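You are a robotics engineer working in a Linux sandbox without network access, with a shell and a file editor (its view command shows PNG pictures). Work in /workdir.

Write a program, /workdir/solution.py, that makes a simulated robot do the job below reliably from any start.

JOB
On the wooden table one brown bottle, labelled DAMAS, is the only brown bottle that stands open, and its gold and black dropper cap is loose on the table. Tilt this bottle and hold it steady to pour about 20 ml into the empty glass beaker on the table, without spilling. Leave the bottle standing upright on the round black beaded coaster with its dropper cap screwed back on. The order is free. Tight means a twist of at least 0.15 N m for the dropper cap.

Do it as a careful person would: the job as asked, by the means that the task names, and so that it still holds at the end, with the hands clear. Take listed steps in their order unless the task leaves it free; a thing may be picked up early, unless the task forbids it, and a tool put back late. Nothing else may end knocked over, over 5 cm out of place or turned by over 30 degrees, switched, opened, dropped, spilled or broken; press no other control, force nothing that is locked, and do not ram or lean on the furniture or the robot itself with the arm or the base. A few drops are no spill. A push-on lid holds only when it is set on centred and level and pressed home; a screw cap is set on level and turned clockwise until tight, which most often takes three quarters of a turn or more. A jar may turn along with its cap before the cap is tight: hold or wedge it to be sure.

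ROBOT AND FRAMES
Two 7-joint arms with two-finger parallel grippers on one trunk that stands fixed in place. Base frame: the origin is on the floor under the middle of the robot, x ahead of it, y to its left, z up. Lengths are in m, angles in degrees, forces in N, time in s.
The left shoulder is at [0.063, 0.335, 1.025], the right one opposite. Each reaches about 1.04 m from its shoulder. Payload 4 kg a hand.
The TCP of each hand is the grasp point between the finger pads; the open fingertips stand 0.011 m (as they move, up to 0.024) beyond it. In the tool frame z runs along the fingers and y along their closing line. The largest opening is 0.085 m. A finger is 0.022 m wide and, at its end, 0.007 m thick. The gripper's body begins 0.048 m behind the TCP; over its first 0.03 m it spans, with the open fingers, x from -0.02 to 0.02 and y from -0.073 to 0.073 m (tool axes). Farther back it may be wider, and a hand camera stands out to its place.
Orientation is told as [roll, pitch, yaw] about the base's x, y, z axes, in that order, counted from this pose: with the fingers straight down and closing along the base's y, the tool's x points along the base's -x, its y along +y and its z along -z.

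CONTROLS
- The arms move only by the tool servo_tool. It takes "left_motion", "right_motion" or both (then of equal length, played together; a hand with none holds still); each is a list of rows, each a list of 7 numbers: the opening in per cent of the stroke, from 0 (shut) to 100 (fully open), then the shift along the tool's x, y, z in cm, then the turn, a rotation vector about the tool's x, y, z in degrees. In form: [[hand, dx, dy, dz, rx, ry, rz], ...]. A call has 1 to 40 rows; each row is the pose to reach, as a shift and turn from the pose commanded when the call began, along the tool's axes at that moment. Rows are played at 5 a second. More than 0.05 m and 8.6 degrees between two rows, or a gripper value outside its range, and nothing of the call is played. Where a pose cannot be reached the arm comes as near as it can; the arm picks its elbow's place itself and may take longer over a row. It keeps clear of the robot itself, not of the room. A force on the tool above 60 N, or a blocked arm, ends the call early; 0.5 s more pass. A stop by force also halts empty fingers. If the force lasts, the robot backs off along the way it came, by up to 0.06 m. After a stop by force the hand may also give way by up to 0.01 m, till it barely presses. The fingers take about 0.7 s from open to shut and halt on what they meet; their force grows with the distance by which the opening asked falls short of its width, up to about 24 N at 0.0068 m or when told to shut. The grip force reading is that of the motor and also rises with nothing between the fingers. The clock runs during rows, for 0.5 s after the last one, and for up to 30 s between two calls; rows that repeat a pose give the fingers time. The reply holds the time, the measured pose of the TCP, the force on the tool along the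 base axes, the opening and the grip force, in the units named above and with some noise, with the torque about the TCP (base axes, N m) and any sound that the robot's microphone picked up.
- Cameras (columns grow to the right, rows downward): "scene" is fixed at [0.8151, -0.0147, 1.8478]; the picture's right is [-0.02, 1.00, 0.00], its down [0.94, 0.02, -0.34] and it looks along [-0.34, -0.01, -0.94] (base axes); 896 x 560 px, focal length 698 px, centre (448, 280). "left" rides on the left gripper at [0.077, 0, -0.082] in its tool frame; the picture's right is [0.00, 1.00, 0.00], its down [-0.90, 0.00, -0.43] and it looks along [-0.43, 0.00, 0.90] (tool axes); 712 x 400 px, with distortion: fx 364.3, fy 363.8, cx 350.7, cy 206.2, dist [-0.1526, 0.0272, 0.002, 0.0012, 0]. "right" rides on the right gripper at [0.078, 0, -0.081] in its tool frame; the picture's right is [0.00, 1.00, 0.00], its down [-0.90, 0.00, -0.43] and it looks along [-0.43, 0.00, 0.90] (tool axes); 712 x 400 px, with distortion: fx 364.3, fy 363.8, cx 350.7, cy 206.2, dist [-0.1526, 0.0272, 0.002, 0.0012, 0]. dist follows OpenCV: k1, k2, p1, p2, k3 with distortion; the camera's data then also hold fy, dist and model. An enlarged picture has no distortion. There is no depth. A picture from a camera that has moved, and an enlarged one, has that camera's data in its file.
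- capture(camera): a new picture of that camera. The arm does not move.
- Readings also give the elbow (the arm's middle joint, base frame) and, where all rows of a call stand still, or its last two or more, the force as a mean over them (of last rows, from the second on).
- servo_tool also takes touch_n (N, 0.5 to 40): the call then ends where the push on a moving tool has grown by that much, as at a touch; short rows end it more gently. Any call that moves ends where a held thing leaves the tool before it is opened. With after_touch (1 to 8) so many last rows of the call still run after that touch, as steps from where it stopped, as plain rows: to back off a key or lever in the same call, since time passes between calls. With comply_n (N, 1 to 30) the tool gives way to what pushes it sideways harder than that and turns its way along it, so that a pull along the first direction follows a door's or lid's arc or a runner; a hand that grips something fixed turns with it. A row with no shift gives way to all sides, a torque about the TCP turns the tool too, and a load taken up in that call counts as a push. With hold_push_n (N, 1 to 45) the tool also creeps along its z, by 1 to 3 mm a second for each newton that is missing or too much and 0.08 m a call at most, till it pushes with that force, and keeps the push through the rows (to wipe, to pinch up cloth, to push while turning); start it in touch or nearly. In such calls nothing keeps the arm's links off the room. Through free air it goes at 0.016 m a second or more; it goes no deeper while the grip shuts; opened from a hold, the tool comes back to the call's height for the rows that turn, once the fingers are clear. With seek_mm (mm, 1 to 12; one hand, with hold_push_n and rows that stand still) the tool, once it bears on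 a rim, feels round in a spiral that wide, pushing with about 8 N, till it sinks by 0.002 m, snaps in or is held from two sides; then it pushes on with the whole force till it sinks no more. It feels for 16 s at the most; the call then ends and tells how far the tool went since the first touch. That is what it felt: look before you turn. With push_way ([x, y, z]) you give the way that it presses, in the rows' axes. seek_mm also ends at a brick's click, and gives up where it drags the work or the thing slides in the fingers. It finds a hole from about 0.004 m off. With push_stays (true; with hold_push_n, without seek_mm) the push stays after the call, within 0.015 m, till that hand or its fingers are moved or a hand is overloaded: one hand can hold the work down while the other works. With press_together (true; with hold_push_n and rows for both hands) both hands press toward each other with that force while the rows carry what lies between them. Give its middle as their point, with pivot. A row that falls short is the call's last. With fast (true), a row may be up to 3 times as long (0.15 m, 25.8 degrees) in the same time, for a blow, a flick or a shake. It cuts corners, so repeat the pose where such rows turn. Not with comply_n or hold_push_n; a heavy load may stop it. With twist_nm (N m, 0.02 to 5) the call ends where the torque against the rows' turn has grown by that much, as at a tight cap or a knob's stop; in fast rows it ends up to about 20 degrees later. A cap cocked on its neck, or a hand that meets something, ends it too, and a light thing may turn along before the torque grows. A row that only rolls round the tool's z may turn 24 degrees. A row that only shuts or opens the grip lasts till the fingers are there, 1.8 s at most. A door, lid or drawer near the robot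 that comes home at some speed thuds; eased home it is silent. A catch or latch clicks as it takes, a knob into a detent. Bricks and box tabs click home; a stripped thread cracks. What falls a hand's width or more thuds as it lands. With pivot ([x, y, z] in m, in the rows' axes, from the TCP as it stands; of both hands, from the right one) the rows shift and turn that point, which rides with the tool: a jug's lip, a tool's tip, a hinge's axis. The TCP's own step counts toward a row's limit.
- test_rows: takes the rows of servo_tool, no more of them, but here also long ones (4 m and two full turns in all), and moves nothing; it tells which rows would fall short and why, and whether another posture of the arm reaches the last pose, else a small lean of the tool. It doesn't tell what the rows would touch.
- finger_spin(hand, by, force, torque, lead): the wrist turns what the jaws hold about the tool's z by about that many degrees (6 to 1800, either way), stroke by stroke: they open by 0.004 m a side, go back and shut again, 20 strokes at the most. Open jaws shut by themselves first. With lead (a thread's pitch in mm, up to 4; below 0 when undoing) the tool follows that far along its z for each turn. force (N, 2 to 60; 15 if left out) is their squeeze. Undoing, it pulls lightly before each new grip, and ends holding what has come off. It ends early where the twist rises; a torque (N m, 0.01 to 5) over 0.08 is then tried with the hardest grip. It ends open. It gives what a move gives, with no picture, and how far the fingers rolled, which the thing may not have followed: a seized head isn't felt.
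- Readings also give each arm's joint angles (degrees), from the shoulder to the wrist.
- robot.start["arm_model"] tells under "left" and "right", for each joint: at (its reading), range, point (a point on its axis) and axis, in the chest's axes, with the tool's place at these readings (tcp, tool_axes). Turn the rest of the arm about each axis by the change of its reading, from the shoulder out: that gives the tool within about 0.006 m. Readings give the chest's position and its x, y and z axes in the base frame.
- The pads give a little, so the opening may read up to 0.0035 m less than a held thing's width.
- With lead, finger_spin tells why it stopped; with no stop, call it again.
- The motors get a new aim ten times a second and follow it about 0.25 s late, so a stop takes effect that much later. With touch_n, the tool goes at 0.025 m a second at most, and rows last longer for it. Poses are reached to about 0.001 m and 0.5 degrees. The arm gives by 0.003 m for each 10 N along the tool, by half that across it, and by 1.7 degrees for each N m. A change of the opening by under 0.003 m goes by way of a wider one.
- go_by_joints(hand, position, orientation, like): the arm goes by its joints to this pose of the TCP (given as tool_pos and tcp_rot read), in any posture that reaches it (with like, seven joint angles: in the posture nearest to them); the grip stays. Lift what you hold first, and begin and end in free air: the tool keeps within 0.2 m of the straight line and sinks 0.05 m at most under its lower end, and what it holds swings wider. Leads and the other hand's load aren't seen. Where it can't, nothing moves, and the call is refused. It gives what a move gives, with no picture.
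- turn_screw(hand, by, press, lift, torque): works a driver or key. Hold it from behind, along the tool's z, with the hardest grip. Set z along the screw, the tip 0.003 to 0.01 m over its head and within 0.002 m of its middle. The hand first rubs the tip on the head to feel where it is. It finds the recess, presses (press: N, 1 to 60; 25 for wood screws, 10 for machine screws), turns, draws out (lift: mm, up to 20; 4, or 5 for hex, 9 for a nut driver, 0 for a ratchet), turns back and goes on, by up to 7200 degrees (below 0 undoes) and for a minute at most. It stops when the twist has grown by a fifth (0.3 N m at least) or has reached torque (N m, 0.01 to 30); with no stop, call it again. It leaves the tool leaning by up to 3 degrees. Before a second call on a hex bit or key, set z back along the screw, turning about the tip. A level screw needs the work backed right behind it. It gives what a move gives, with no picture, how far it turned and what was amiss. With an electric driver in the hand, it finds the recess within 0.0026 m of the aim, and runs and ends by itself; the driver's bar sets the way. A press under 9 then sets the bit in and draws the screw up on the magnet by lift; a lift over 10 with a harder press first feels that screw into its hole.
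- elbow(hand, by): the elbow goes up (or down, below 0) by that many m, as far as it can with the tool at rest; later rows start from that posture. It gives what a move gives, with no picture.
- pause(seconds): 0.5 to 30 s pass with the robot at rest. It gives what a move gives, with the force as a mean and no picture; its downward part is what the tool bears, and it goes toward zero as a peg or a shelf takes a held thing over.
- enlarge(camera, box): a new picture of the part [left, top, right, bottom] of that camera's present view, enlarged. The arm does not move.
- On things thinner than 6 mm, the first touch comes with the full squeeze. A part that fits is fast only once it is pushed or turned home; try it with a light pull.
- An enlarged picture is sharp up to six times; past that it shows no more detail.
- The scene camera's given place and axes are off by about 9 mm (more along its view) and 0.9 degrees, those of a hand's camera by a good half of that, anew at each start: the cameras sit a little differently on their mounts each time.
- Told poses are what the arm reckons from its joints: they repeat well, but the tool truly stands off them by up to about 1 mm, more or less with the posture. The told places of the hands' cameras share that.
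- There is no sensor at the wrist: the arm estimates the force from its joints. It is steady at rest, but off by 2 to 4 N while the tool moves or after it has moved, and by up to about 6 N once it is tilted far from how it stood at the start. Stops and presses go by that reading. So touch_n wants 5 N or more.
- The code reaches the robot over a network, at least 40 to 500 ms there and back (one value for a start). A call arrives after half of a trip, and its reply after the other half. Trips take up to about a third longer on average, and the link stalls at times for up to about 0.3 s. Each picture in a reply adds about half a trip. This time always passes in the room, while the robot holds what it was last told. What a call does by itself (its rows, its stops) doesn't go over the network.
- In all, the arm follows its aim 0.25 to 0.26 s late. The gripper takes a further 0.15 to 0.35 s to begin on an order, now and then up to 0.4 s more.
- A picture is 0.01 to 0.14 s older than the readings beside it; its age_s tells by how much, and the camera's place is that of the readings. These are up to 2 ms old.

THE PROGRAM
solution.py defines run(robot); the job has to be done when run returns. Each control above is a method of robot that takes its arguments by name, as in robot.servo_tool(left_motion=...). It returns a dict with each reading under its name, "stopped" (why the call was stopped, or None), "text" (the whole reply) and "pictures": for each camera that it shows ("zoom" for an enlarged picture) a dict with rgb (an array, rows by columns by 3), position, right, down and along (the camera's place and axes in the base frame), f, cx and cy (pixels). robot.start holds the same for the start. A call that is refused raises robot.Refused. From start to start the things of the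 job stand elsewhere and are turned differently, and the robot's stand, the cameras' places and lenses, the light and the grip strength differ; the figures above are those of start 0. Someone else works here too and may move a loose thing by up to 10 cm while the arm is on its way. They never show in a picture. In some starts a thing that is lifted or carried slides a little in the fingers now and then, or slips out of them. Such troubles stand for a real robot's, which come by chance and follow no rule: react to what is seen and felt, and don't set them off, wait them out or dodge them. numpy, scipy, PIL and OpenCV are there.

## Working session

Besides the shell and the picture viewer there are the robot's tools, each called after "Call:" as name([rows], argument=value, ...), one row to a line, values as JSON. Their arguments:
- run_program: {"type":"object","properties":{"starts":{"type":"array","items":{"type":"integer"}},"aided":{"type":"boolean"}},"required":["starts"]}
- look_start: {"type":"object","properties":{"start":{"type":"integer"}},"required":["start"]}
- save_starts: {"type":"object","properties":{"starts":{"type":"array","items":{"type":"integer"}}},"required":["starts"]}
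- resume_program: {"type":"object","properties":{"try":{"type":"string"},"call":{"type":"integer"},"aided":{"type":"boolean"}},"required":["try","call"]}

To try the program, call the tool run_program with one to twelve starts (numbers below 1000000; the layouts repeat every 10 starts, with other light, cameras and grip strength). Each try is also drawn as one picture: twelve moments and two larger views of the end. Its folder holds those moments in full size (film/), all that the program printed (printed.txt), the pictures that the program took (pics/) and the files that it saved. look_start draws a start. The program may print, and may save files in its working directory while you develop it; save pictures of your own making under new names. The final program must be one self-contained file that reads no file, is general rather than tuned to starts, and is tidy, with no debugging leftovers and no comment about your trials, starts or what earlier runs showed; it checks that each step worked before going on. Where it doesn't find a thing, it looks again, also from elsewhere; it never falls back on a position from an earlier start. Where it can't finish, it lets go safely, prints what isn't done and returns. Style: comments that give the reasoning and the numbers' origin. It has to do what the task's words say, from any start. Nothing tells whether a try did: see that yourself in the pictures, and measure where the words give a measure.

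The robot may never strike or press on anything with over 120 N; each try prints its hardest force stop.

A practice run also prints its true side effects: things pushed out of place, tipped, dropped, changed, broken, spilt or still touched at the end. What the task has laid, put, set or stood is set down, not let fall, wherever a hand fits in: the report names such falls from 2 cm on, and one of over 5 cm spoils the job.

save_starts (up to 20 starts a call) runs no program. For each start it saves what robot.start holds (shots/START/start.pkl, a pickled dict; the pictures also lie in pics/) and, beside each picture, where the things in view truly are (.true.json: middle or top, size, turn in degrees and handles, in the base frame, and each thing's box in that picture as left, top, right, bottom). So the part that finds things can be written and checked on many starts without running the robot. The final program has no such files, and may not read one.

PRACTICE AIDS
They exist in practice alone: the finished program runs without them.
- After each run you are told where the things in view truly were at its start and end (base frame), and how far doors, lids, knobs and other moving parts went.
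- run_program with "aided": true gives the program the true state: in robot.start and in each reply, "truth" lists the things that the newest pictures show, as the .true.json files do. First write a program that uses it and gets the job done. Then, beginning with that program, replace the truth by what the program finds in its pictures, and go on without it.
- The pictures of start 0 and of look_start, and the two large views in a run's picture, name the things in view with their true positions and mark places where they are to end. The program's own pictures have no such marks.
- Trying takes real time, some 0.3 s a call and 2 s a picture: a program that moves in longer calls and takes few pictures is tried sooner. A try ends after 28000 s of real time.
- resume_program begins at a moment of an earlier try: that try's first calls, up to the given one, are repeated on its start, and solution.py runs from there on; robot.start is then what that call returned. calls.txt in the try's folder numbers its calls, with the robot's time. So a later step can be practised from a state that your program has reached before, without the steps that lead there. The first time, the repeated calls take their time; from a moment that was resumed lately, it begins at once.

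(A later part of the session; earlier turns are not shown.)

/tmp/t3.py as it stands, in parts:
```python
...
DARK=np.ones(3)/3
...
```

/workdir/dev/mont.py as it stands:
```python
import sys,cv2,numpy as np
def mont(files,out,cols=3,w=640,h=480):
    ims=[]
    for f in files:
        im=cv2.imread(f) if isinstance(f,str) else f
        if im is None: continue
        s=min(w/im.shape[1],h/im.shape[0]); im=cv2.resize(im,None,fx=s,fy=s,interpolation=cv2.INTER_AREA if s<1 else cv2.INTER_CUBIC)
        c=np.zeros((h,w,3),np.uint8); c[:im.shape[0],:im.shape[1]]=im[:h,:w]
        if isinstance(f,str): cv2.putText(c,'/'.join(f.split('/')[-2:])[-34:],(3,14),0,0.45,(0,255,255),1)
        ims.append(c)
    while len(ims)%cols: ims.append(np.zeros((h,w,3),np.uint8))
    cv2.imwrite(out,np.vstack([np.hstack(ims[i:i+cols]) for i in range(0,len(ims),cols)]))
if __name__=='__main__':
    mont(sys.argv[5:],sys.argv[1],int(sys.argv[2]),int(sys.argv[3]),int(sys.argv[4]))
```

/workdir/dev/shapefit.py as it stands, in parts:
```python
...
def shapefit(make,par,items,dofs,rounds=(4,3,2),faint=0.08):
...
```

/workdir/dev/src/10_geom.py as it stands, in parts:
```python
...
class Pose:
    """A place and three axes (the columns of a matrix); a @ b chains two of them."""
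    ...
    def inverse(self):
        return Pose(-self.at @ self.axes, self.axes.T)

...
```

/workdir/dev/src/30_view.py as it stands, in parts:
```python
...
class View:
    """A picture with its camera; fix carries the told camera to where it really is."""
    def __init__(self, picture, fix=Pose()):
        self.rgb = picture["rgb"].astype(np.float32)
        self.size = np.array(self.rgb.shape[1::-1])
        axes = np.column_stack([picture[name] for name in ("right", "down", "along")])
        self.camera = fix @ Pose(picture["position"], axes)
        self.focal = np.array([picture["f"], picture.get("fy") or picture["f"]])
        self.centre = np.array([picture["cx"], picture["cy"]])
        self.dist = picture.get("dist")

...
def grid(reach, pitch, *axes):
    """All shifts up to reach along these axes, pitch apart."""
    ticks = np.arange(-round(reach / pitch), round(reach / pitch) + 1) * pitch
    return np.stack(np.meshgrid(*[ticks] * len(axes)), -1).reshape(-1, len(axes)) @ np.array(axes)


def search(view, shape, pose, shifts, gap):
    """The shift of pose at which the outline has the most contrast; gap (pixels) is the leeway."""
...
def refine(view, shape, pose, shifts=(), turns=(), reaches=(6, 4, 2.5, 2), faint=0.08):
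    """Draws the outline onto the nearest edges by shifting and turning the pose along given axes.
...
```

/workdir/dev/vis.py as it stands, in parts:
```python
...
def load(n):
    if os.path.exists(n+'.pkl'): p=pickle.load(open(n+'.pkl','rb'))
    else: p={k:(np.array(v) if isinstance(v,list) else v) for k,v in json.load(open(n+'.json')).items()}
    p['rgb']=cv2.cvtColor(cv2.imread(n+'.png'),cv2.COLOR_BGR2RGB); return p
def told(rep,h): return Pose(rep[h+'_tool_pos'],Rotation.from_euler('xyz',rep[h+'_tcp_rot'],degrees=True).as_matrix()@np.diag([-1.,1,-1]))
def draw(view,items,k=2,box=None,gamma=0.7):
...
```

View /tmp/m.png

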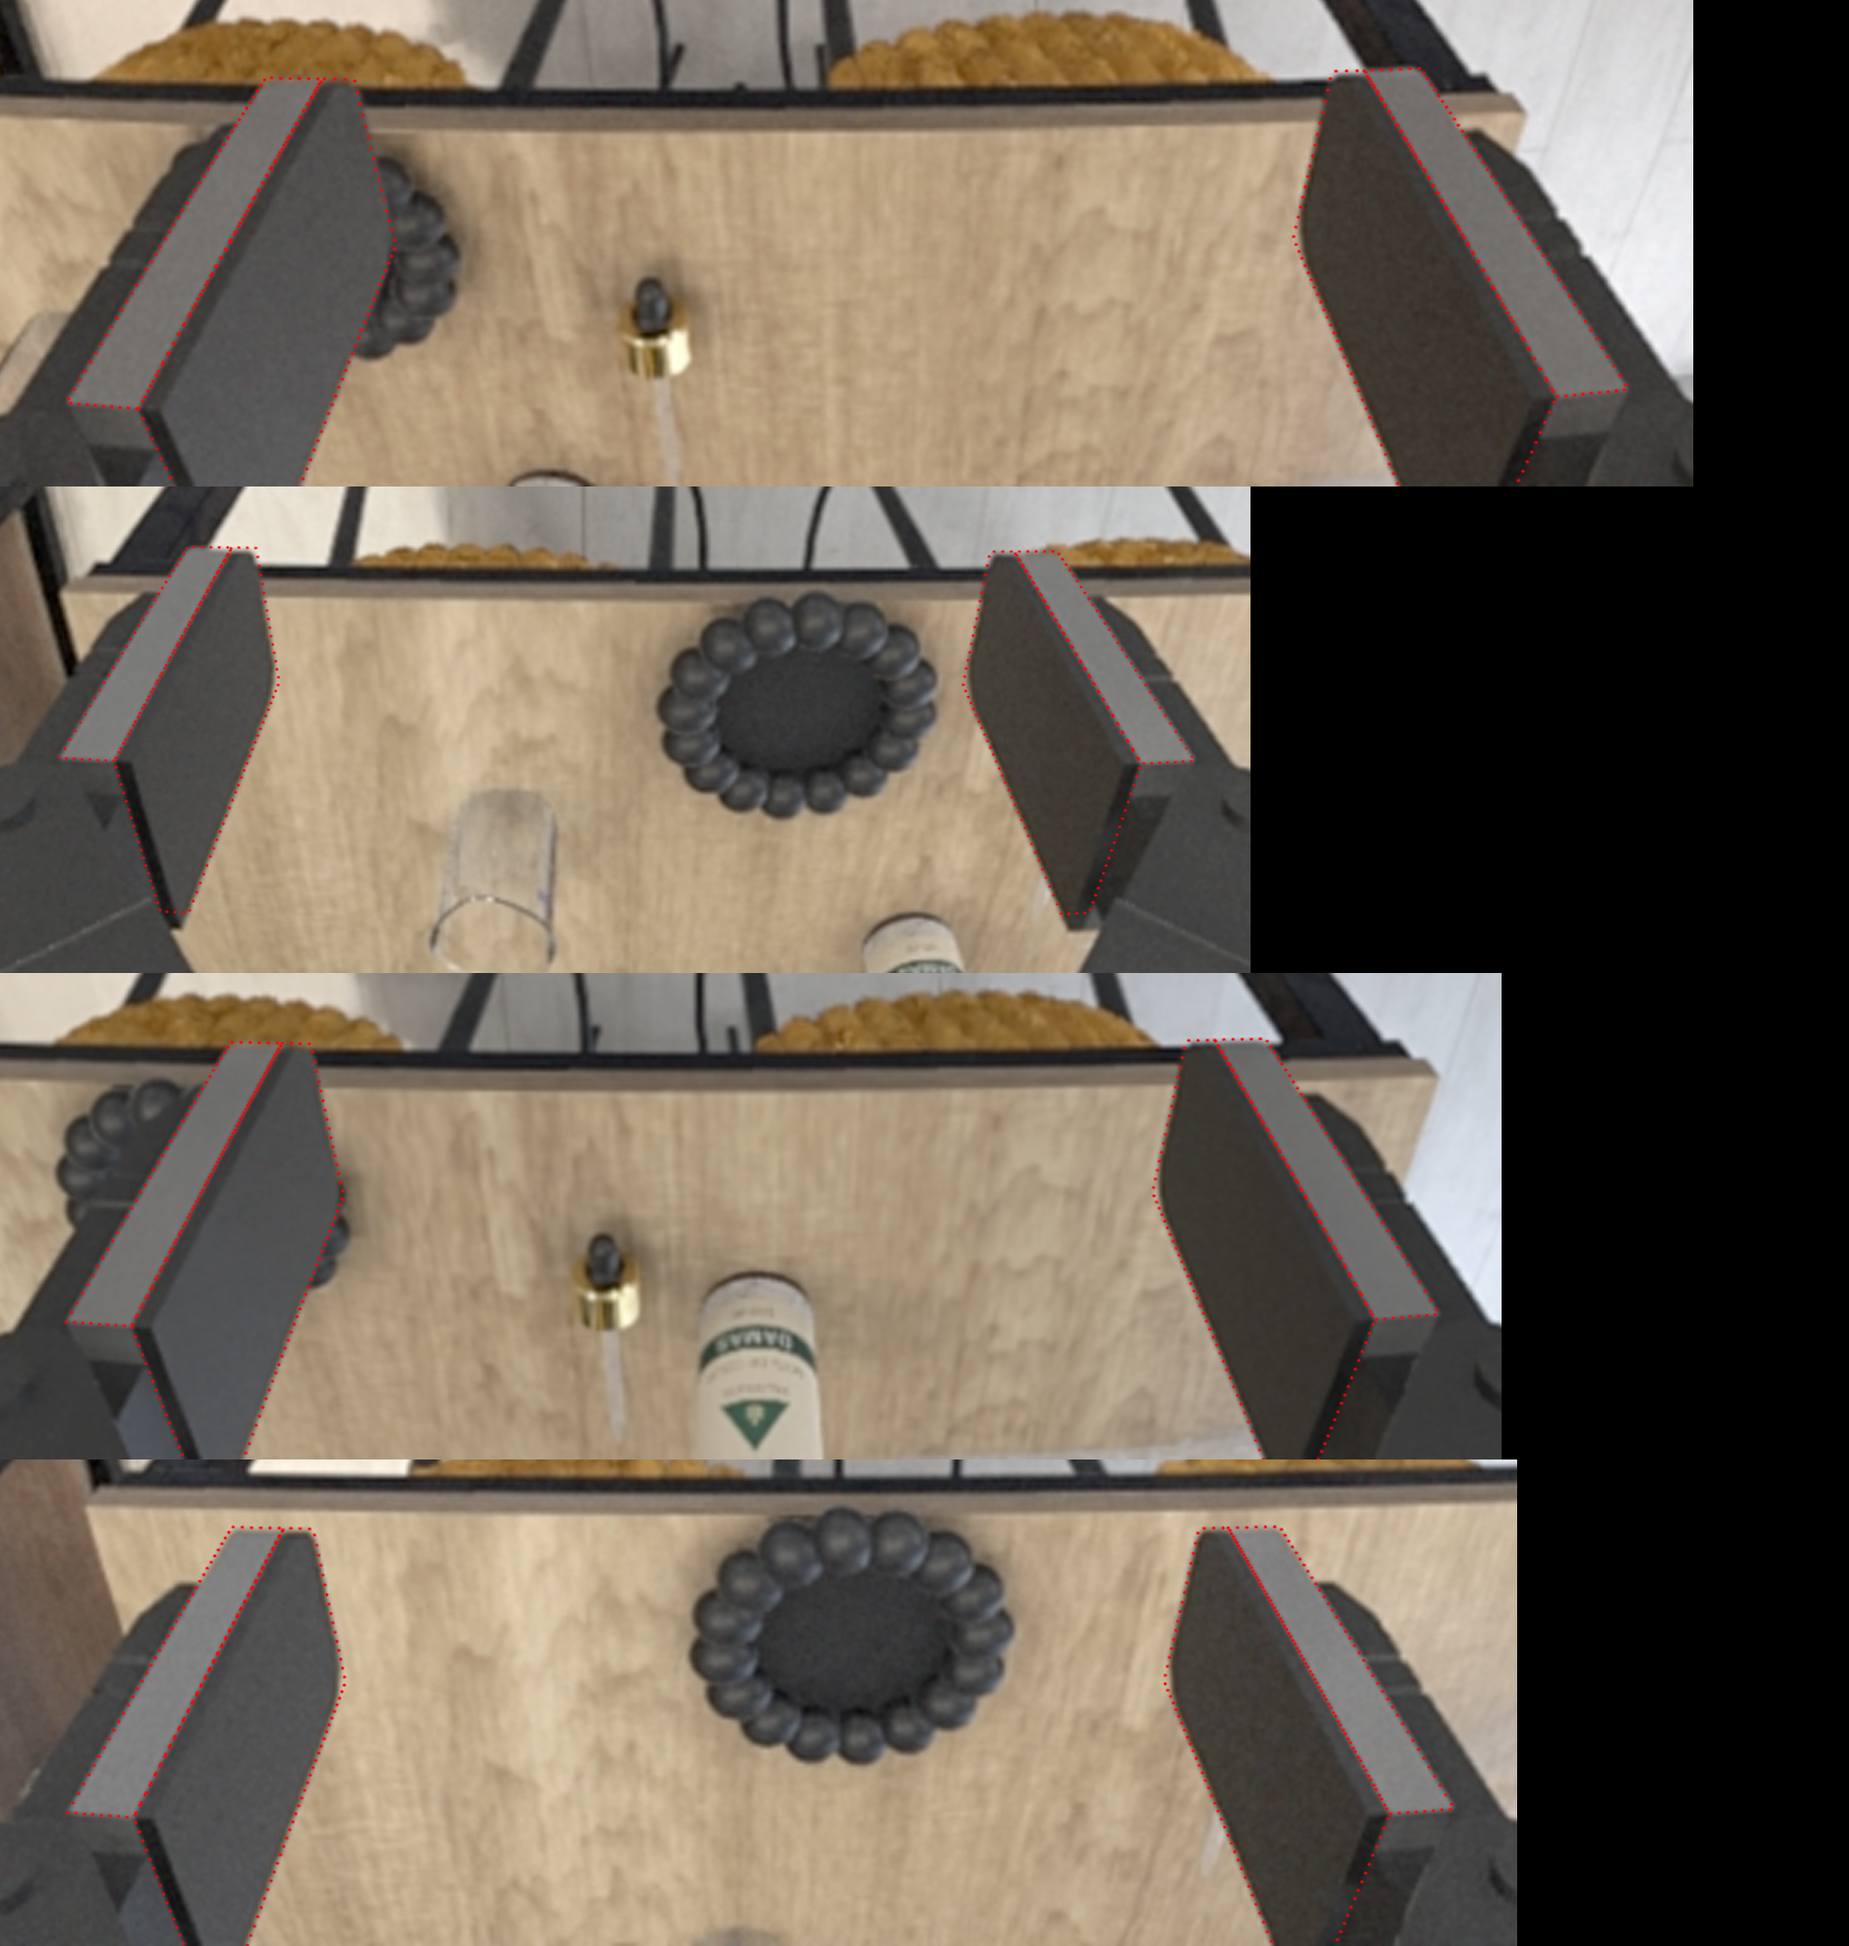

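```bash
cd /workdir; cat > /tmp/t4.py <<'E'
__name__='x'
exec(open('/tmp/t3.py').read()); exec(open('dev/shapefit.py').read())
def fingers(h=0.0425,zt=0.011,L=0.0375,w=0.011,t1=0.0012,t2=0.0075,r=0.004,r2=0.004,tilt=0.0):
    a=np.radians(np.arange(0,91,15))
    c1=np.column_stack([w-r+r*np.cos(a),zt-r+r*np.sin(a)])
    c2=np.column_stack([-w+r2-r2*np.cos(a),zt-r2+r2*np.sin(a)])
    face=np.vstack([c1,c2,[[w,zt-L],[-w,zt-L]]])
    side=np.vstack([c1[:4],[[w,zt-L]]])
    S=[]
    for s in (1,-1):
        S.append((np.array([[x,s*(y+tilt*(z-zt)/L),z] for x,z in face for y in (h,h+t1)]),DARK))
        S.append((np.array([[x,s*(y+tilt*(z-zt)/L),z] for x,z in side for y in (h+t1,h+t2)]),-DARK))
    return S
items=[];Ts=[]
par=dict(L=0.0375,t1=0.0015,t2=0.0068,r=0.005,tilt=0.0,r2=0.005)
for i in range(20):
    s=pickle.load(open(f'shots/{i}/start.pkl','rb'))
    for h in ('left','right'):
        v=View(s['pictures'][h]); T=told(s,h); S=fingers(**par)
        c=v.camera.axes.T
        p,sc=search(v,S,T,grid(0.01,0.0015,c[0],c[1],2*c[2]),3)
        q,sup=refine(v,S,p,T.axes.T,T.axes.T,reaches=(6,5,4,3,2,2))
        items.append([v,q]); Ts.append(T)
par=shapefit(fingers,par,items,lambda p:(p.axes.T,p.axes.T),rounds=(3,2,2,2))
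S=fingers(**par); R=[]; ims=[]
for (v,p),T in zip(items,Ts):
    q,sup=refine(v,S,p,T.axes.T,T.axes.T,reaches=(2,2))
    d=v.camera.inverse()@T@q.inverse()@v.camera; r=np.r_[d.at*1000,Rotation.from_matrix(d.axes).as_rotvec(degrees=True),sup]; R.append(r)
    ims.append(draw(v,[(S[:2],q,(0,0,255))],6,10));ims.append(draw(v,[(S[2:],q,(0,0,255))],6,10))
print(np.mean(R,0),np.std(R,0))
mont([ims[i] for i in (2,3,38,39,14,15)],'/tmp/m.png',2,950,700)
E
python3 /tmp/t4.py
```

```text
3 {'L': np.float64(36.44), 't1': np.float64(1.57), 't2': np.float64(6.66), 'r': np.float64(4.02), 'tilt': np.float64(-0.46), 'r2': np.float64(5.26)} med|r| 0.33
3 {'L': np.float64(35.99), 't1': np.float64(1.64), 't2': np.float64(6.72), 'r': np.float64(3.34), 'tilt': np.float64(-0.65), 'r2': np.float64(5.42)} med|r| 0.17
2 {'L': np.float64(35.96), 't1': np.float64(1.63), 't2': np.float64(6.72), 'r': np.float64(2.99), 'tilt': np.float64(-0.68), 'r2': np.float64(5.45)} med|r| 0.18
2 {'L': np.float64(35.9), 't1': np.float64(1.63), 't2': np.float64(6.72), 'r': np.float64(2.52), 'tilt': np.float64(-0.71), 'r2': np.float64(5.47)} med|r| 0.17
2 {'L': np.float64(35.94), 't1': np.float64(1.62), 't2': np.float64(6.72), 'r': np.float64(1.8), 'tilt': np.float64(-0.69), 'r2': np.float64(5.45)} med|r| 0.17
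2 {'L': np.float64(36.3), 't1': np.float64(1.55), 't2': np.float64(6.65), 'r': np.float64(0.81), 'tilt': np.float64(-0.53), 'r2': np.float64(5.3)} med|r| 0.15
2 {'L': np.float64(36.73), 't1': np.float64(1.48), 't2': np.float64(6.57), 'r': np.float64(0.23), 'tilt': np.float64(-0.33), 'r2': np.float64(5.14)} med|r| 0.11
2 {'L': np.float64(36.98), 't1': np.float64(1.45), 't2': np.float64(6.54), 'r': np.float64(0.08), 'tilt': np.float64(-0.22), 'r2': np.float64(5.06)} med|r| 0.08
[-0.2829 -1.4062  0.9202 -0.5039 -0.0253 -0.1127  0.8752  0.7978  0.8009  0.8152] [3.1049 3.3839 6.3046 0.2529 0.3035 0.2535 0.0464 0.0314 0.0935 0.039 ]
```

View /tmp/m.png

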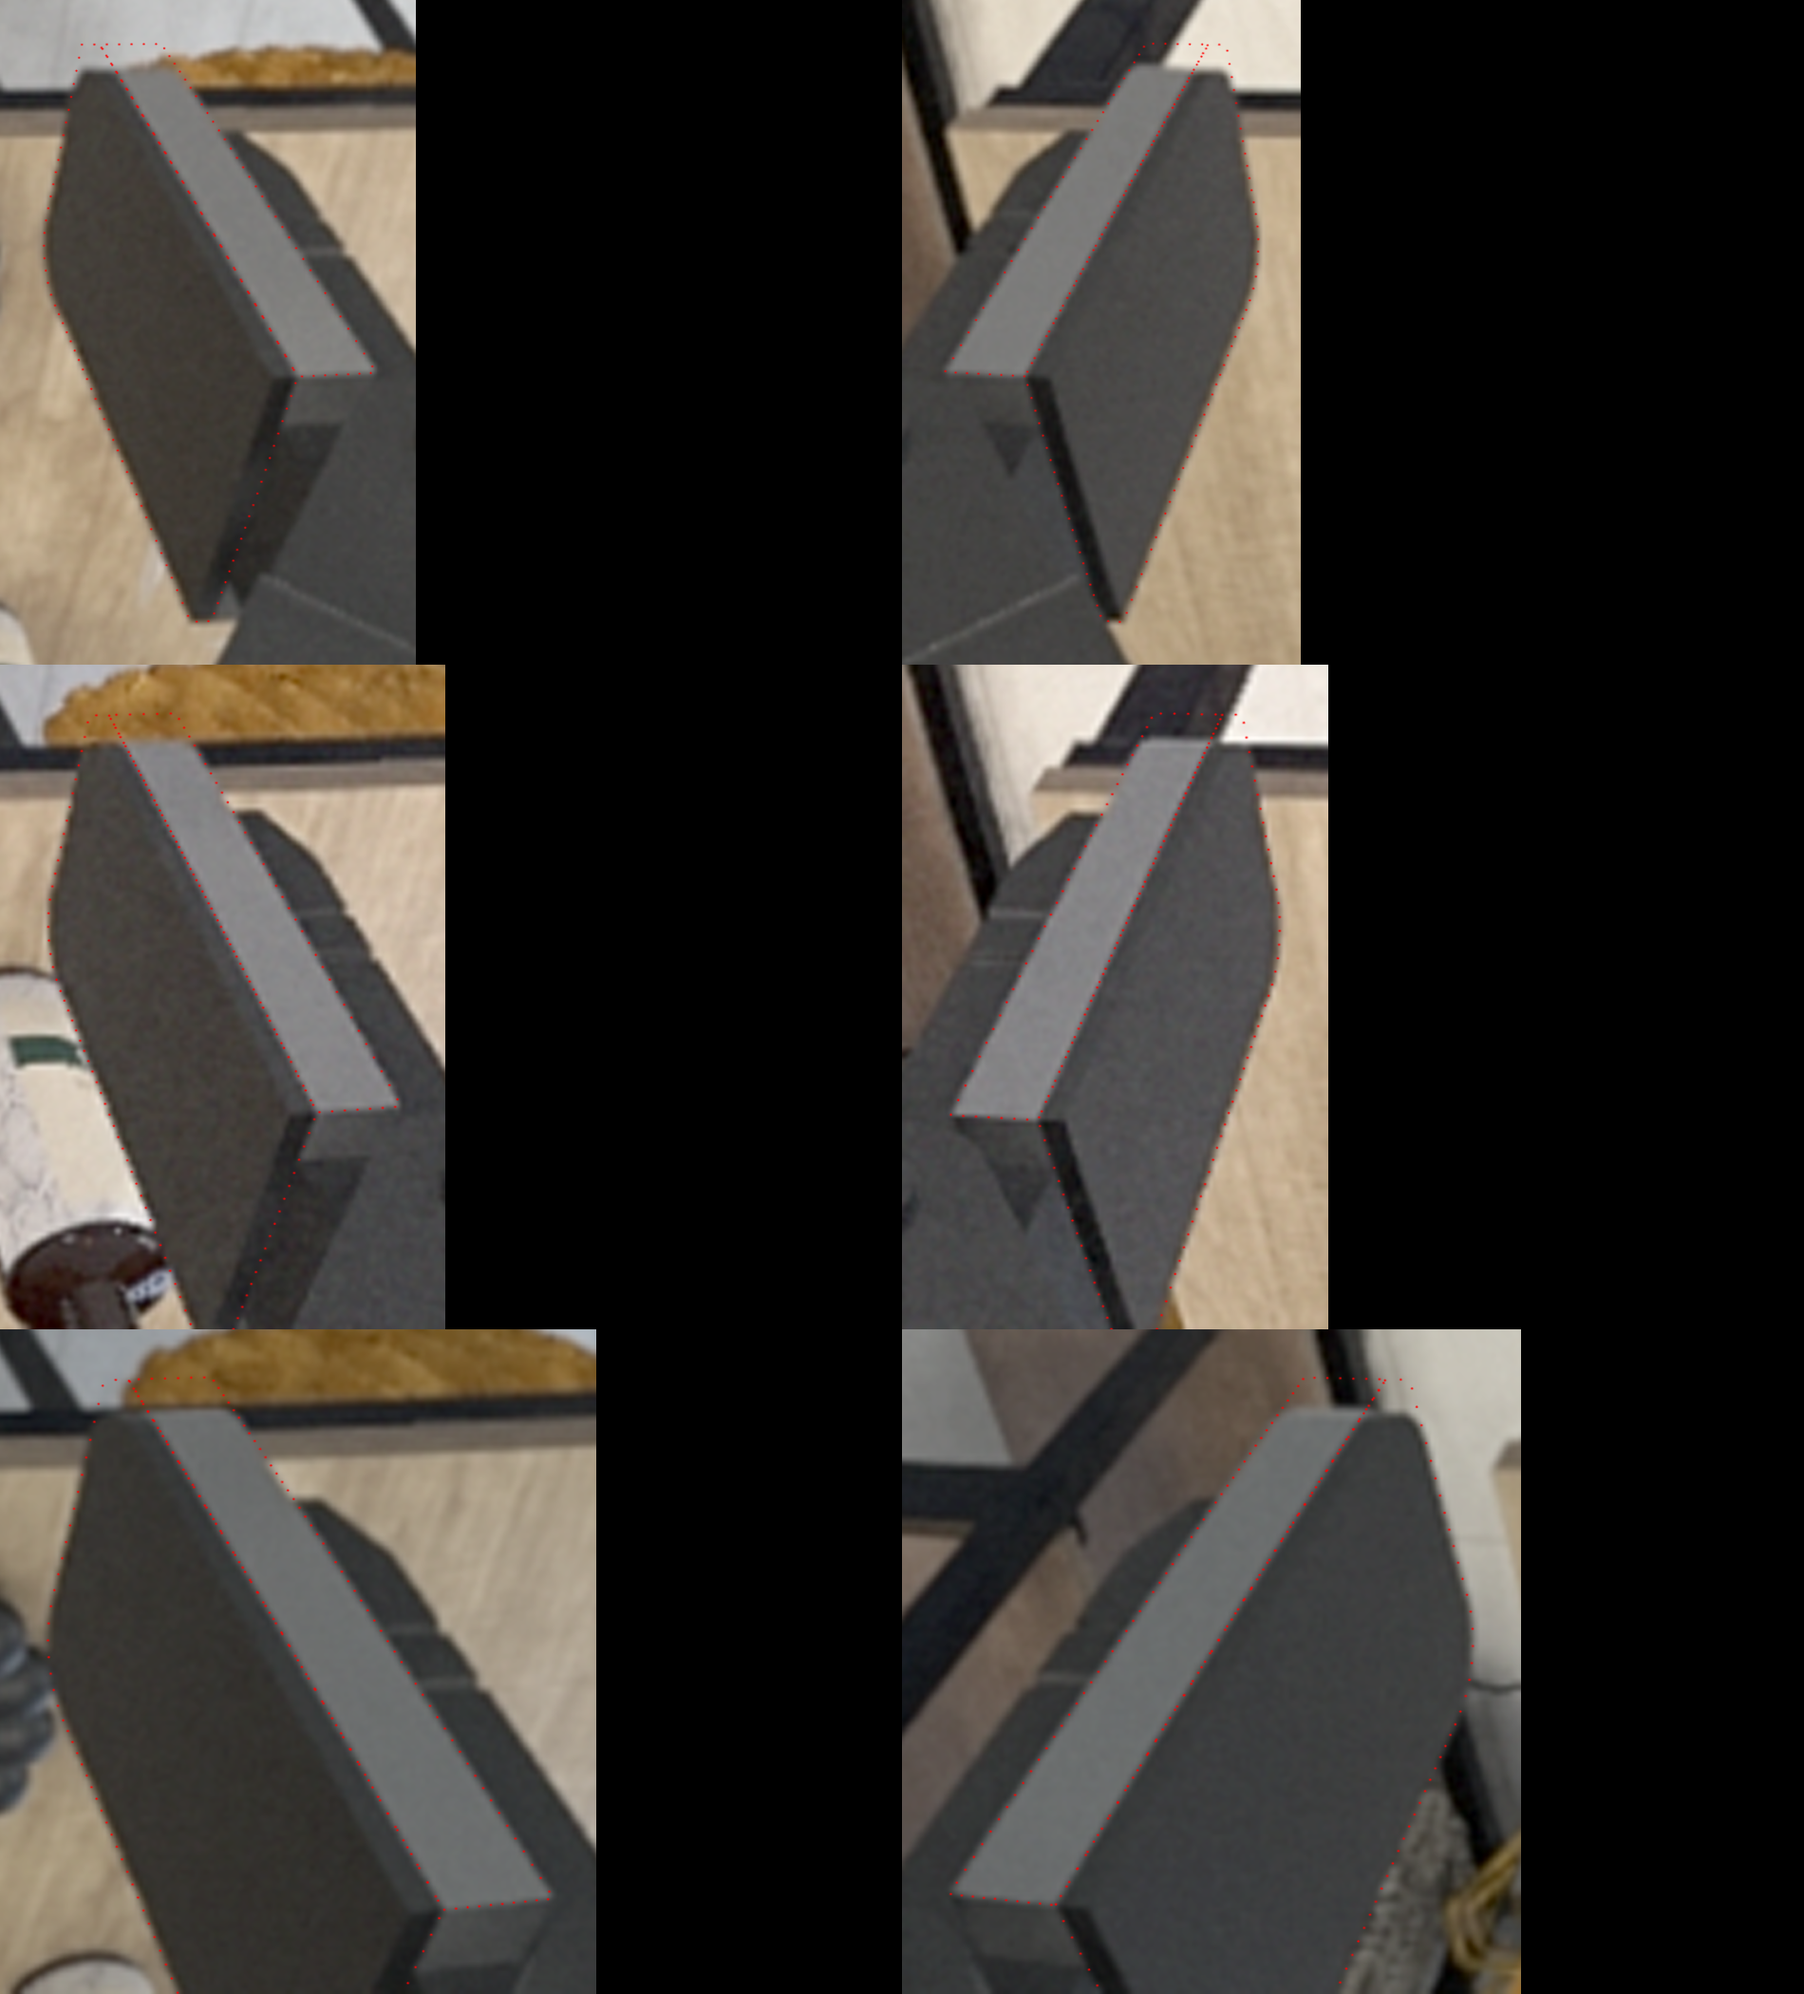

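```bash
cd /workdir; python3 - <<'E'
s=open('/tmp/t4.py').read()
s=s.replace("r2=0.004,tilt=0.0):","tilt=0.0):\n    r2=r").replace(",-DARK))",",0*DARK))").replace(",tilt=0.0,r2=0.005)",",tilt=0.0)").replace("c1[:4]","c1[:5]")
open('/tmp/t4.py','w').write(s)
E
python3 /tmp/t4.py
```

```text
3 {'L': np.float64(36.92), 't1': np.float64(1.49), 't2': np.float64(6.56), 'r': np.float64(4.61), 'tilt': np.float64(-0.24)} med|r| 0.33
3 {'L': np.float64(36.71), 't1': np.float64(1.51), 't2': np.float64(6.56), 'r': np.float64(4.4), 'tilt': np.float64(-0.32)} med|r| 0.13
2 {'L': np.float64(36.89), 't1': np.float64(1.47), 't2': np.float64(6.54), 'r': np.float64(4.63), 'tilt': np.float64(-0.26)} med|r| 0.12
2 {'L': np.float64(37.0), 't1': np.float64(1.46), 't2': np.float64(6.52), 'r': np.float64(4.77), 'tilt': np.float64(-0.22)} med|r| 0.11
2 {'L': np.float64(37.05), 't1': np.float64(1.45), 't2': np.float64(6.51), 'r': np.float64(4.83), 'tilt': np.float64(-0.2)} med|r| 0.10
2 {'L': np.float64(37.07), 't1': np.float64(1.45), 't2': np.float64(6.51), 'r': np.float64(4.86), 'tilt': np.float64(-0.19)} med|r| 0.10
2 {'L': np.float64(37.08), 't1': np.float64(1.44), 't2': np.float64(6.51), 'r': np.float64(4.88), 'tilt': np.float64(-0.18)} med|r| 0.10
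2 {'L': np.float64(37.09), 't1': np.float64(1.44), 't2': np.float64(6.51), 'r': np.float64(4.89), 'tilt': np.float64(-0.18)} med|r| 0.10
[-0.2819 -1.1197  0.8394 -0.3616 -0.0241 -0.1085  0.933   0.6277  0.8511  0.665 ] [3.0881 3.3494 6.3378 0.2524 0.3033 0.2649 0.0481 0.0284 0.0976 0.036 ]
```

View /tmp/m.png

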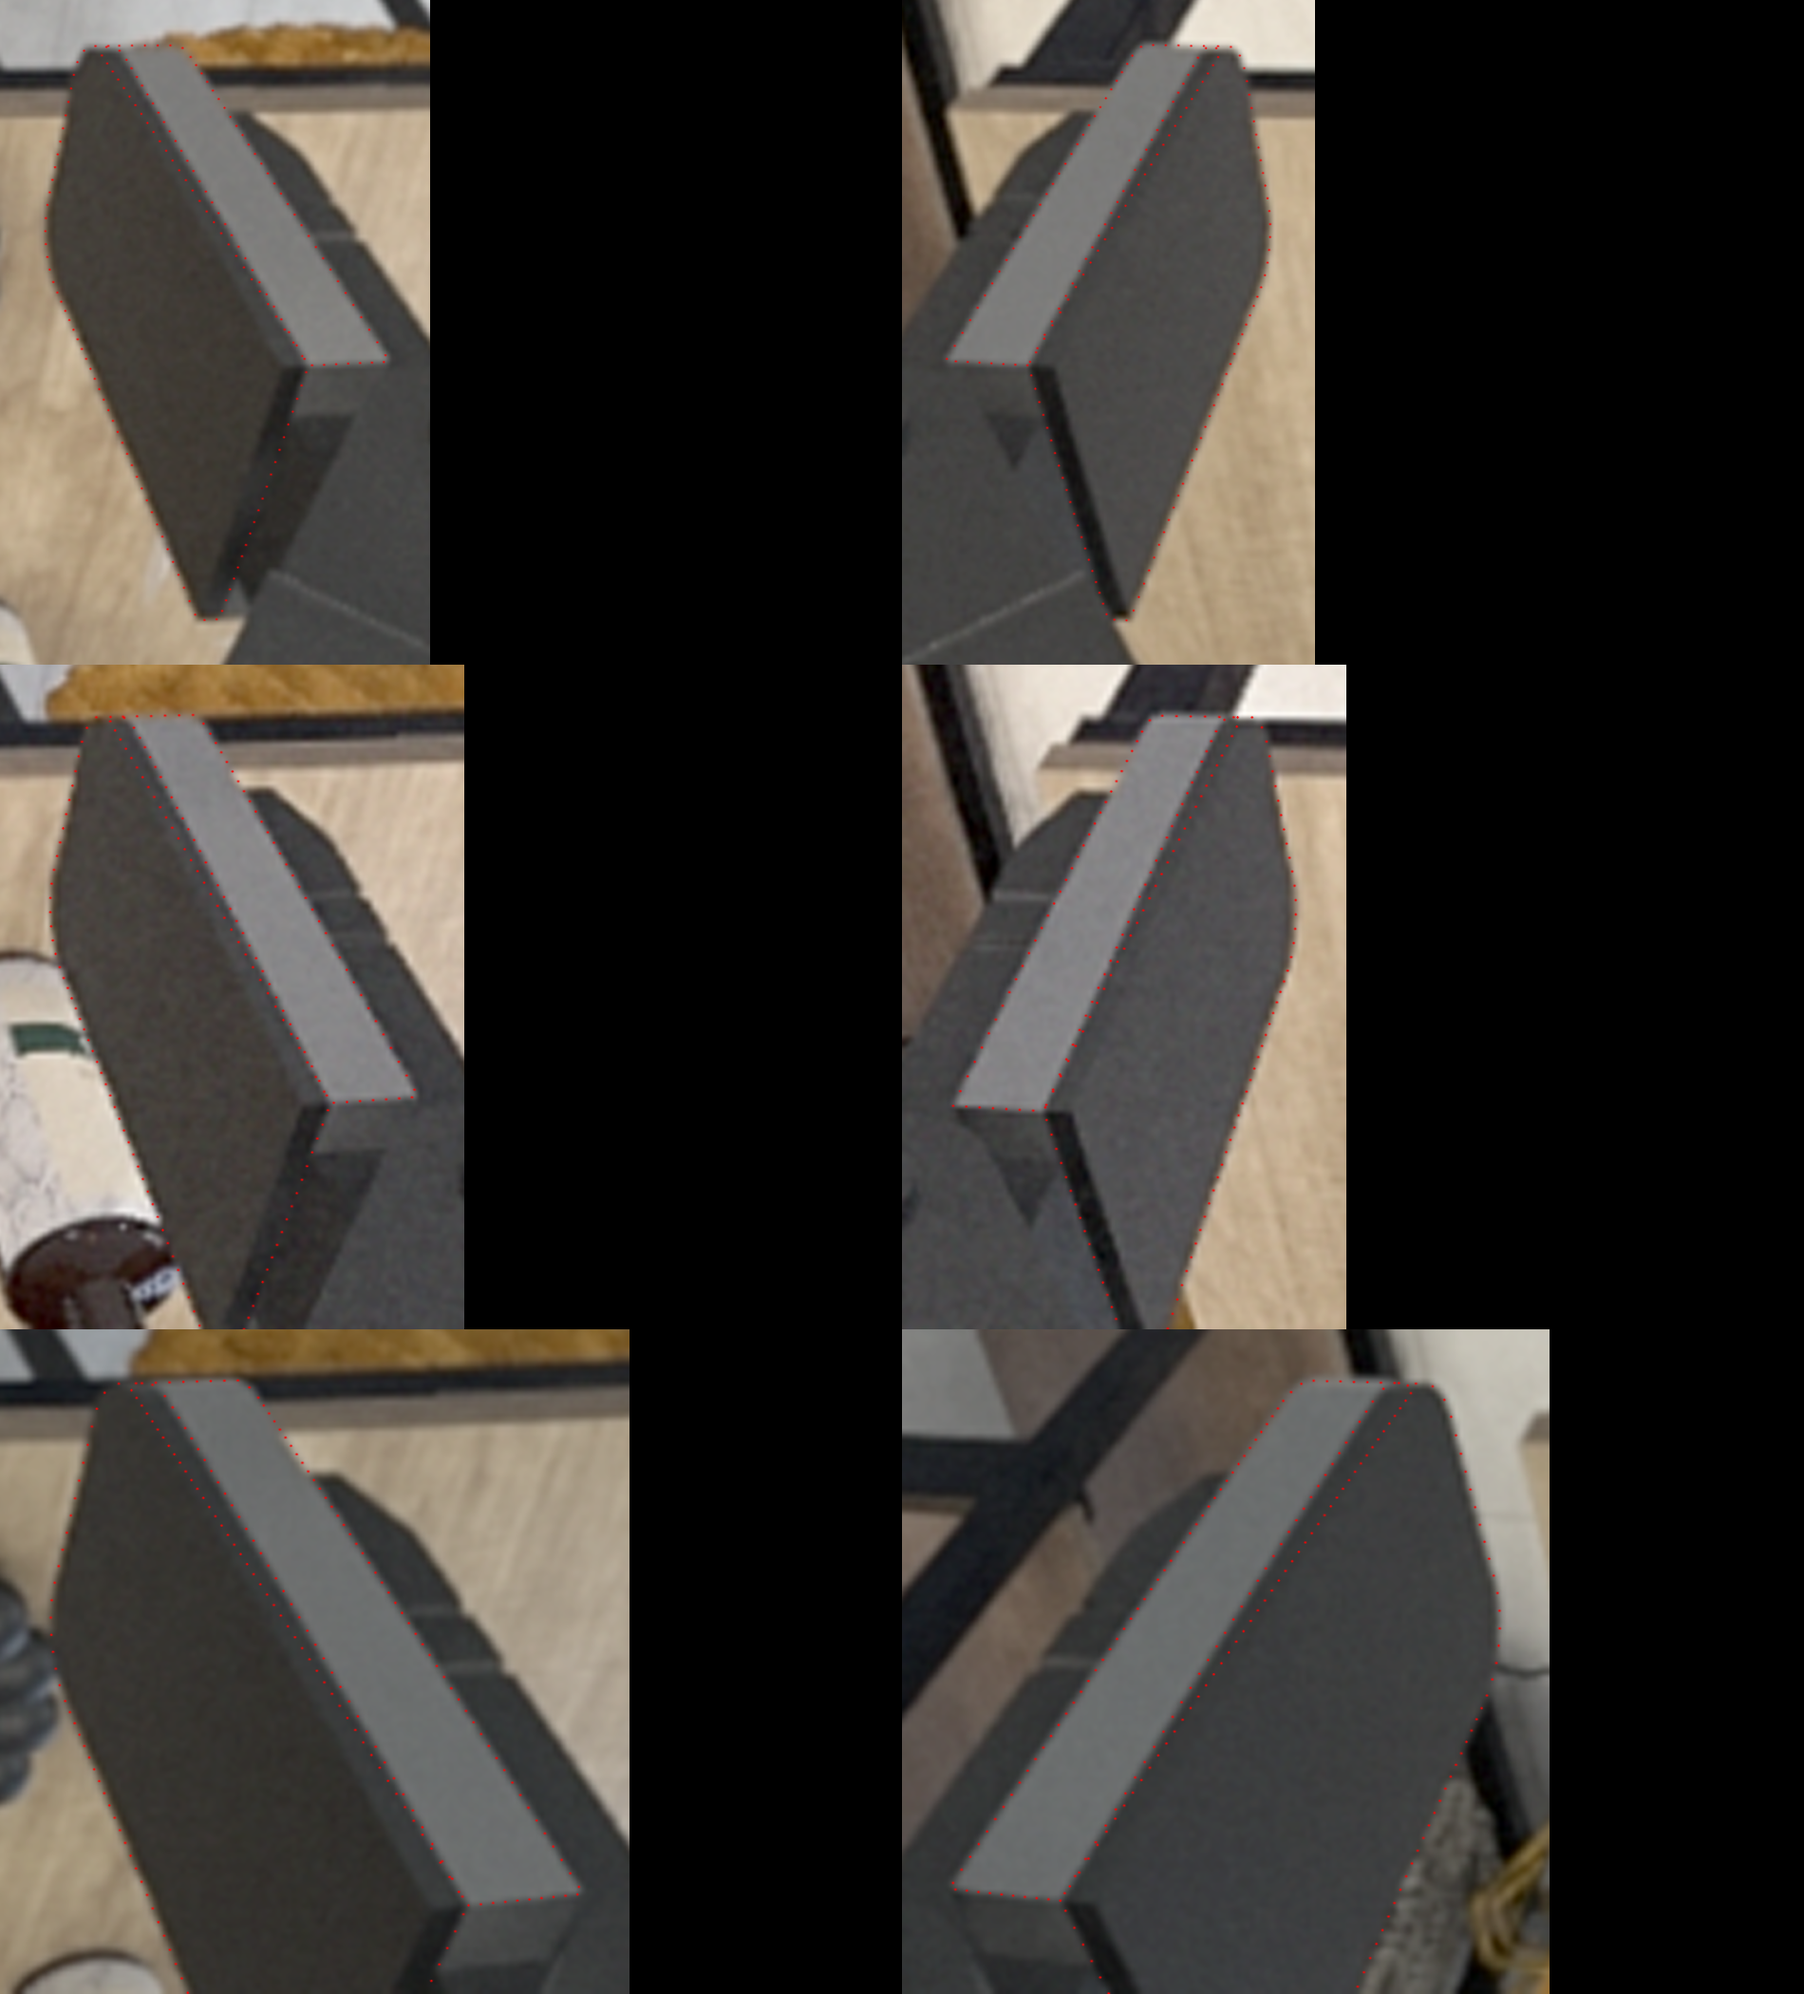

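```bash
cd /workdir; sed -i 's/        self.camera = fix @ Pose(picture\["position"\], axes)/        self.camera = Pose(picture["position"], axes) @ fix/' dev/src/30_view.py
cat > dev/src/20_shapes.py <<'E'
# ---------------------------------------------------------------- shapes

# A shape is a list of convex parts, each a cloud of points and a tint. The tint weighs the
# colour change from inside the part to outside it; with all zeros any change counts.
DARK = np.ones(3) / 3
ANY = np.zeros(3)
MILKY = -Z


def lathe(*profile):
    """Points on a body that is round about z, from (height, radius) pairs in mm."""
    angle = np.radians(np.arange(0, 360, 7.5))
    ring = np.column_stack([np.cos(angle), np.sin(angle), 0 * angle])
    return np.vstack([radius * ring + height * Z for height, radius in profile]) / 1000


def pad_shape():
    """Both open fingers in the tool frame: the dark rubber and the pale edge of its backing."""
    angle = np.radians(np.arange(0, 91, 15))
    corner = np.column_stack([6 + 5 * np.cos(angle), 6 + 5 * np.sin(angle)])
    rim = np.vstack([[11, -26.3], corner])
    shape = []
    for side in (1, -1):
        for edge, faces, tint in ((np.vstack([rim, rim * [-1, 1]]), (42.55, 44.0), DARK),
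                                  (rim[:5], (44.0, 49.05), ANY)):
            shape.append((np.array([[x, side * y, z] for x, z in edge for y in faces]) / 1000, tint))
    return shape


PADS = pad_shape()

E
cat >> dev/vis.py <<'E'
def calib(pic,T,S=None):
    S=S or PADS; v=View(pic); c=v.camera.axes.T
    p,sc=search(v,S,T,grid(0.012,0.0015,c[0],c[1],2*c[2]),3)
    q,sup=refine(v,S,p,c,c,reaches=(6,5,4,3,2,2))
    return v.camera.inverse()@T@q.inverse()@v.camera,sup
def six(d): return np.r_[d.at*1000,Rotation.from_matrix(d.axes).as_rotvec(degrees=True)]
E
cat > /tmp/t5.py <<'E'
exec(open('/workdir/dev/vis.py').read()); exec(open('dev/shapefit.py').read())
s=pickle.load(open('shots/0/start.pkl','rb'))
F={h:calib(s['pictures'][h],told(s,h))[0] for h in('left','right')}
for h in F: print(h,six(F[h]))
mount={h:told(s,h).inverse()@View(s['pictures'][h]).camera for h in F}
for n,h in (('002_start0/l1','left'),('002_start0/l2','left'),('006_start0/cap_above','left'),('002_start0/r1','right'),('002_start0/r2','right'),('008_start0/pres','right')):
    p=load('runs/'+n); T=View(p).camera@mount[h].inverse(); d,sup=calib(p,T); print(n,six(d),sup)
def bottle(rn=.0095,zs=.106,zl=.09,z1=.094,r2=.022,z3=.102,R=.0238,rb=.022):
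    k=1000
    sh=((zl*k,R*k),(z1*k,R*k),(98,r2*k),(z3*k,17),(zs*k,rn*k))
    return [(lathe((zs*k,rn*k),(127,rn*k)),DARK),(lathe(*sh),DARK),(lathe((0,rb*k),(3,R*k),*sh),ANY)]
items=[]
for n,h,P in (('002_start0/l1','left',(.77,.05)),('002_start0/l2','left',(.77,.05)),('002_start0/l2b','left',(.77,.05)),('002_start0/l2n','left',(.77,.05)),('002_start0/r2b','right',(.77,.05)),('003_start0/held','left',(.77,.05)),('008_start0/h0','right',(.641,.299)),('008_start0/presz','right',(.641,.299))):
    v=View(load('runs/'+n),F[h]); S=bottle()
    p,sc=search(v,S,Pose([*P,.94]),grid(0.015,0.0015,X,Y,Z),4); print(n,sc,p.at); items.append([v,p])
par=shapefit(bottle,dict(rn=.0095,zs=.106,zl=.09,z1=.094,r2=.022,z3=.102,rb=.022),items,lambda p:((X,Y,Z),()),rounds=(10,6,4,3,2))
S=bottle(**par)
for v,p in items: print(p.at,refine(v,S,p,(X,Y,Z))[1])
mont([draw(v,[(S,p,(0,255,0))],3,15) for v,p in items],'/tmp/m.png',4,480,800)
E
python3 /tmp/t5.py
```

```text
left [ 0.4444  0.4856  8.2587 -0.2344  0.1875  0.4143]
right [ -2.7695   7.2882 -10.2115  -0.0057   0.3912  -0.4211]
002_start0/l1 [ 0.2786  0.5361  8.2667 -0.1951  0.2658  0.3784] [0.8224 0.6485 0.9899 0.5805]
002_start0/l2 [ 0.2936  0.527   8.225  -0.1957  0.2574  0.3853] [0.9761 0.6287 0.9887 0.5836]
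006_start0/cap_above [ 0.3867  0.4498  7.7078 -0.2076  0.2149  0.3977] [0.97   0.7059 1.     0.6635]
002_start0/r1 [ -2.7227   7.2734 -10.1764  -0.0171   0.3783  -0.4156] [0.9904 0.5922 0.7019 0.7534]
002_start0/r2 [ -2.8065   7.2413 -10.2119  -0.0363   0.4043  -0.4444] [0.9989 0.6233 0.8567 0.7534]
008_start0/pres [ -2.7456   7.3818 -10.2456   0.0548   0.3971  -0.4054] [1.     0.5879 0.947  0.669 ]
002_start0/l1 0.6673318918227511 [0.7715 0.05   0.943 ]
002_start0/l2 0.6235857944267186 [0.767  0.05   0.9475]
002_start0/l2b 0.5763930940272958 [0.7775 0.047  0.9415]
002_start0/l2n 0.3894214699170778 [0.779  0.0455 0.94  ]
002_start0/r2b 0.6036924955661889 [0.776 0.059 0.94 ]
003_start0/held 0.5128215690257646 [0.7715 0.0485 0.9445]
008_start0/h0 0.5204927957685733 [0.6485 0.314  0.9355]
008_start0/presz 0.5452899163265992 [0.65   0.314  0.9325]
10 {'rn': np.float64(9.41), 'zs': np.float64(106.77), 'zl': np.float64(92.45), 'z1': np.float64(94.79), 'r2': np.float64(22.19), 'z3': np.float64(102.16), 'rb': np.float64(21.83)} med|r| 2.08
10 {'rn': np.float64(9.37), 'zs': np.float64(107.15), 'zl': np.float64(94.0), 'z1': np.float64(95.49), 'r2': np.float64(22.77), 'z3': np.float64(102.33), 'rb': np.float64(22.42)} med|r| 1.18
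6 {'rn': np.float64(9.34), 'zs': np.float64(107.11), 'zl': np.float64(94.25), 'z1': np.float64(95.17), 'r2': np.float64(22.8), 'z3': np.float64(102.29), 'rb': np.float64(23.1)} med|r| 0.56
6 {'rn': np.float64(9.33), 'zs': np.float64(106.96), 'zl': np.float64(94.34), 'z1': np.float64(95.0), 'r2': np.float64(22.83), 'z3': np.float64(102.27), 'rb': np.float64(23.42)} med|r| 0.48
4 {'rn': np.float64(9.33), 'zs': np.float64(106.92), 'zl': np.float64(94.32), 'z1': np.float64(94.78), 'r2': np.float64(22.8), 'z3': np.float64(102.19), 'rb': np.float64(23.5)} med|r| 0.41
4 {'rn': np.float64(9.32), 'zs': np.float64(106.9), 'zl': np.float64(94.27), 'z1': np.float64(94.65), 'r2': np.float64(22.76), 'z3': np.float64(102.07), 'rb': np.float64(23.56)} med|r| 0.41
3 {'rn': np.float64(9.32), 'zs': np.float64(106.88), 'zl': np.float64(94.23), 'z1': np.float64(94.52), 'r2': np.float64(22.72), 'z3': np.float64(102.0), 'rb': np.float64(23.56)} med|r| 0.37
3 {'rn': np.float64(9.31), 'zs': np.float64(106.91), 'zl': np.float64(94.22), 'z1': np.float64(94.46), 'r2': np.float64(22.71), 'z3': np.float64(101.96), 'rb': np.float64(23.56)} med|r| 0.37
2 {'rn': np.float64(9.31), 'zs': np.float64(106.95), 'zl': np.float64(94.21), 'z1': np.float64(94.37), 'r2': np.float64(22.68), 'z3': np.float64(101.91), 'rb': np.float64(23.54)} med|r| 0.34
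2 {'rn': np.float64(9.3), 'zs': np.float64(106.96), 'zl': np.float64(94.21), 'z1': np.float64(94.28), 'r2': np.float64(22.66), 'z3': np.float64(101.87), 'rb': np.float64(23.52)} med|r| 0.33
[0.7685 0.0503 0.9442] [0.3087 0.9275 0.8329]
[0.7685 0.05   0.9446] [0.3993 0.8621 0.8087]
[0.7683 0.0501 0.9447] [0.4078 0.8187 0.8034]
[0.7681 0.0502 0.9448] [0.3792 0.7448 0.5488]
[0.7795 0.0652 0.9383] [0.7031 0.1387 0.2794]
[0.7688 0.0502 0.945 ] [0.3408 0.8256 0.7692]
[0.6454 0.3081 0.9387] [0.482  0.2995 0.2569]
[0.641  0.3002 0.9465] [0.3715 0.7761 0.5892]
```

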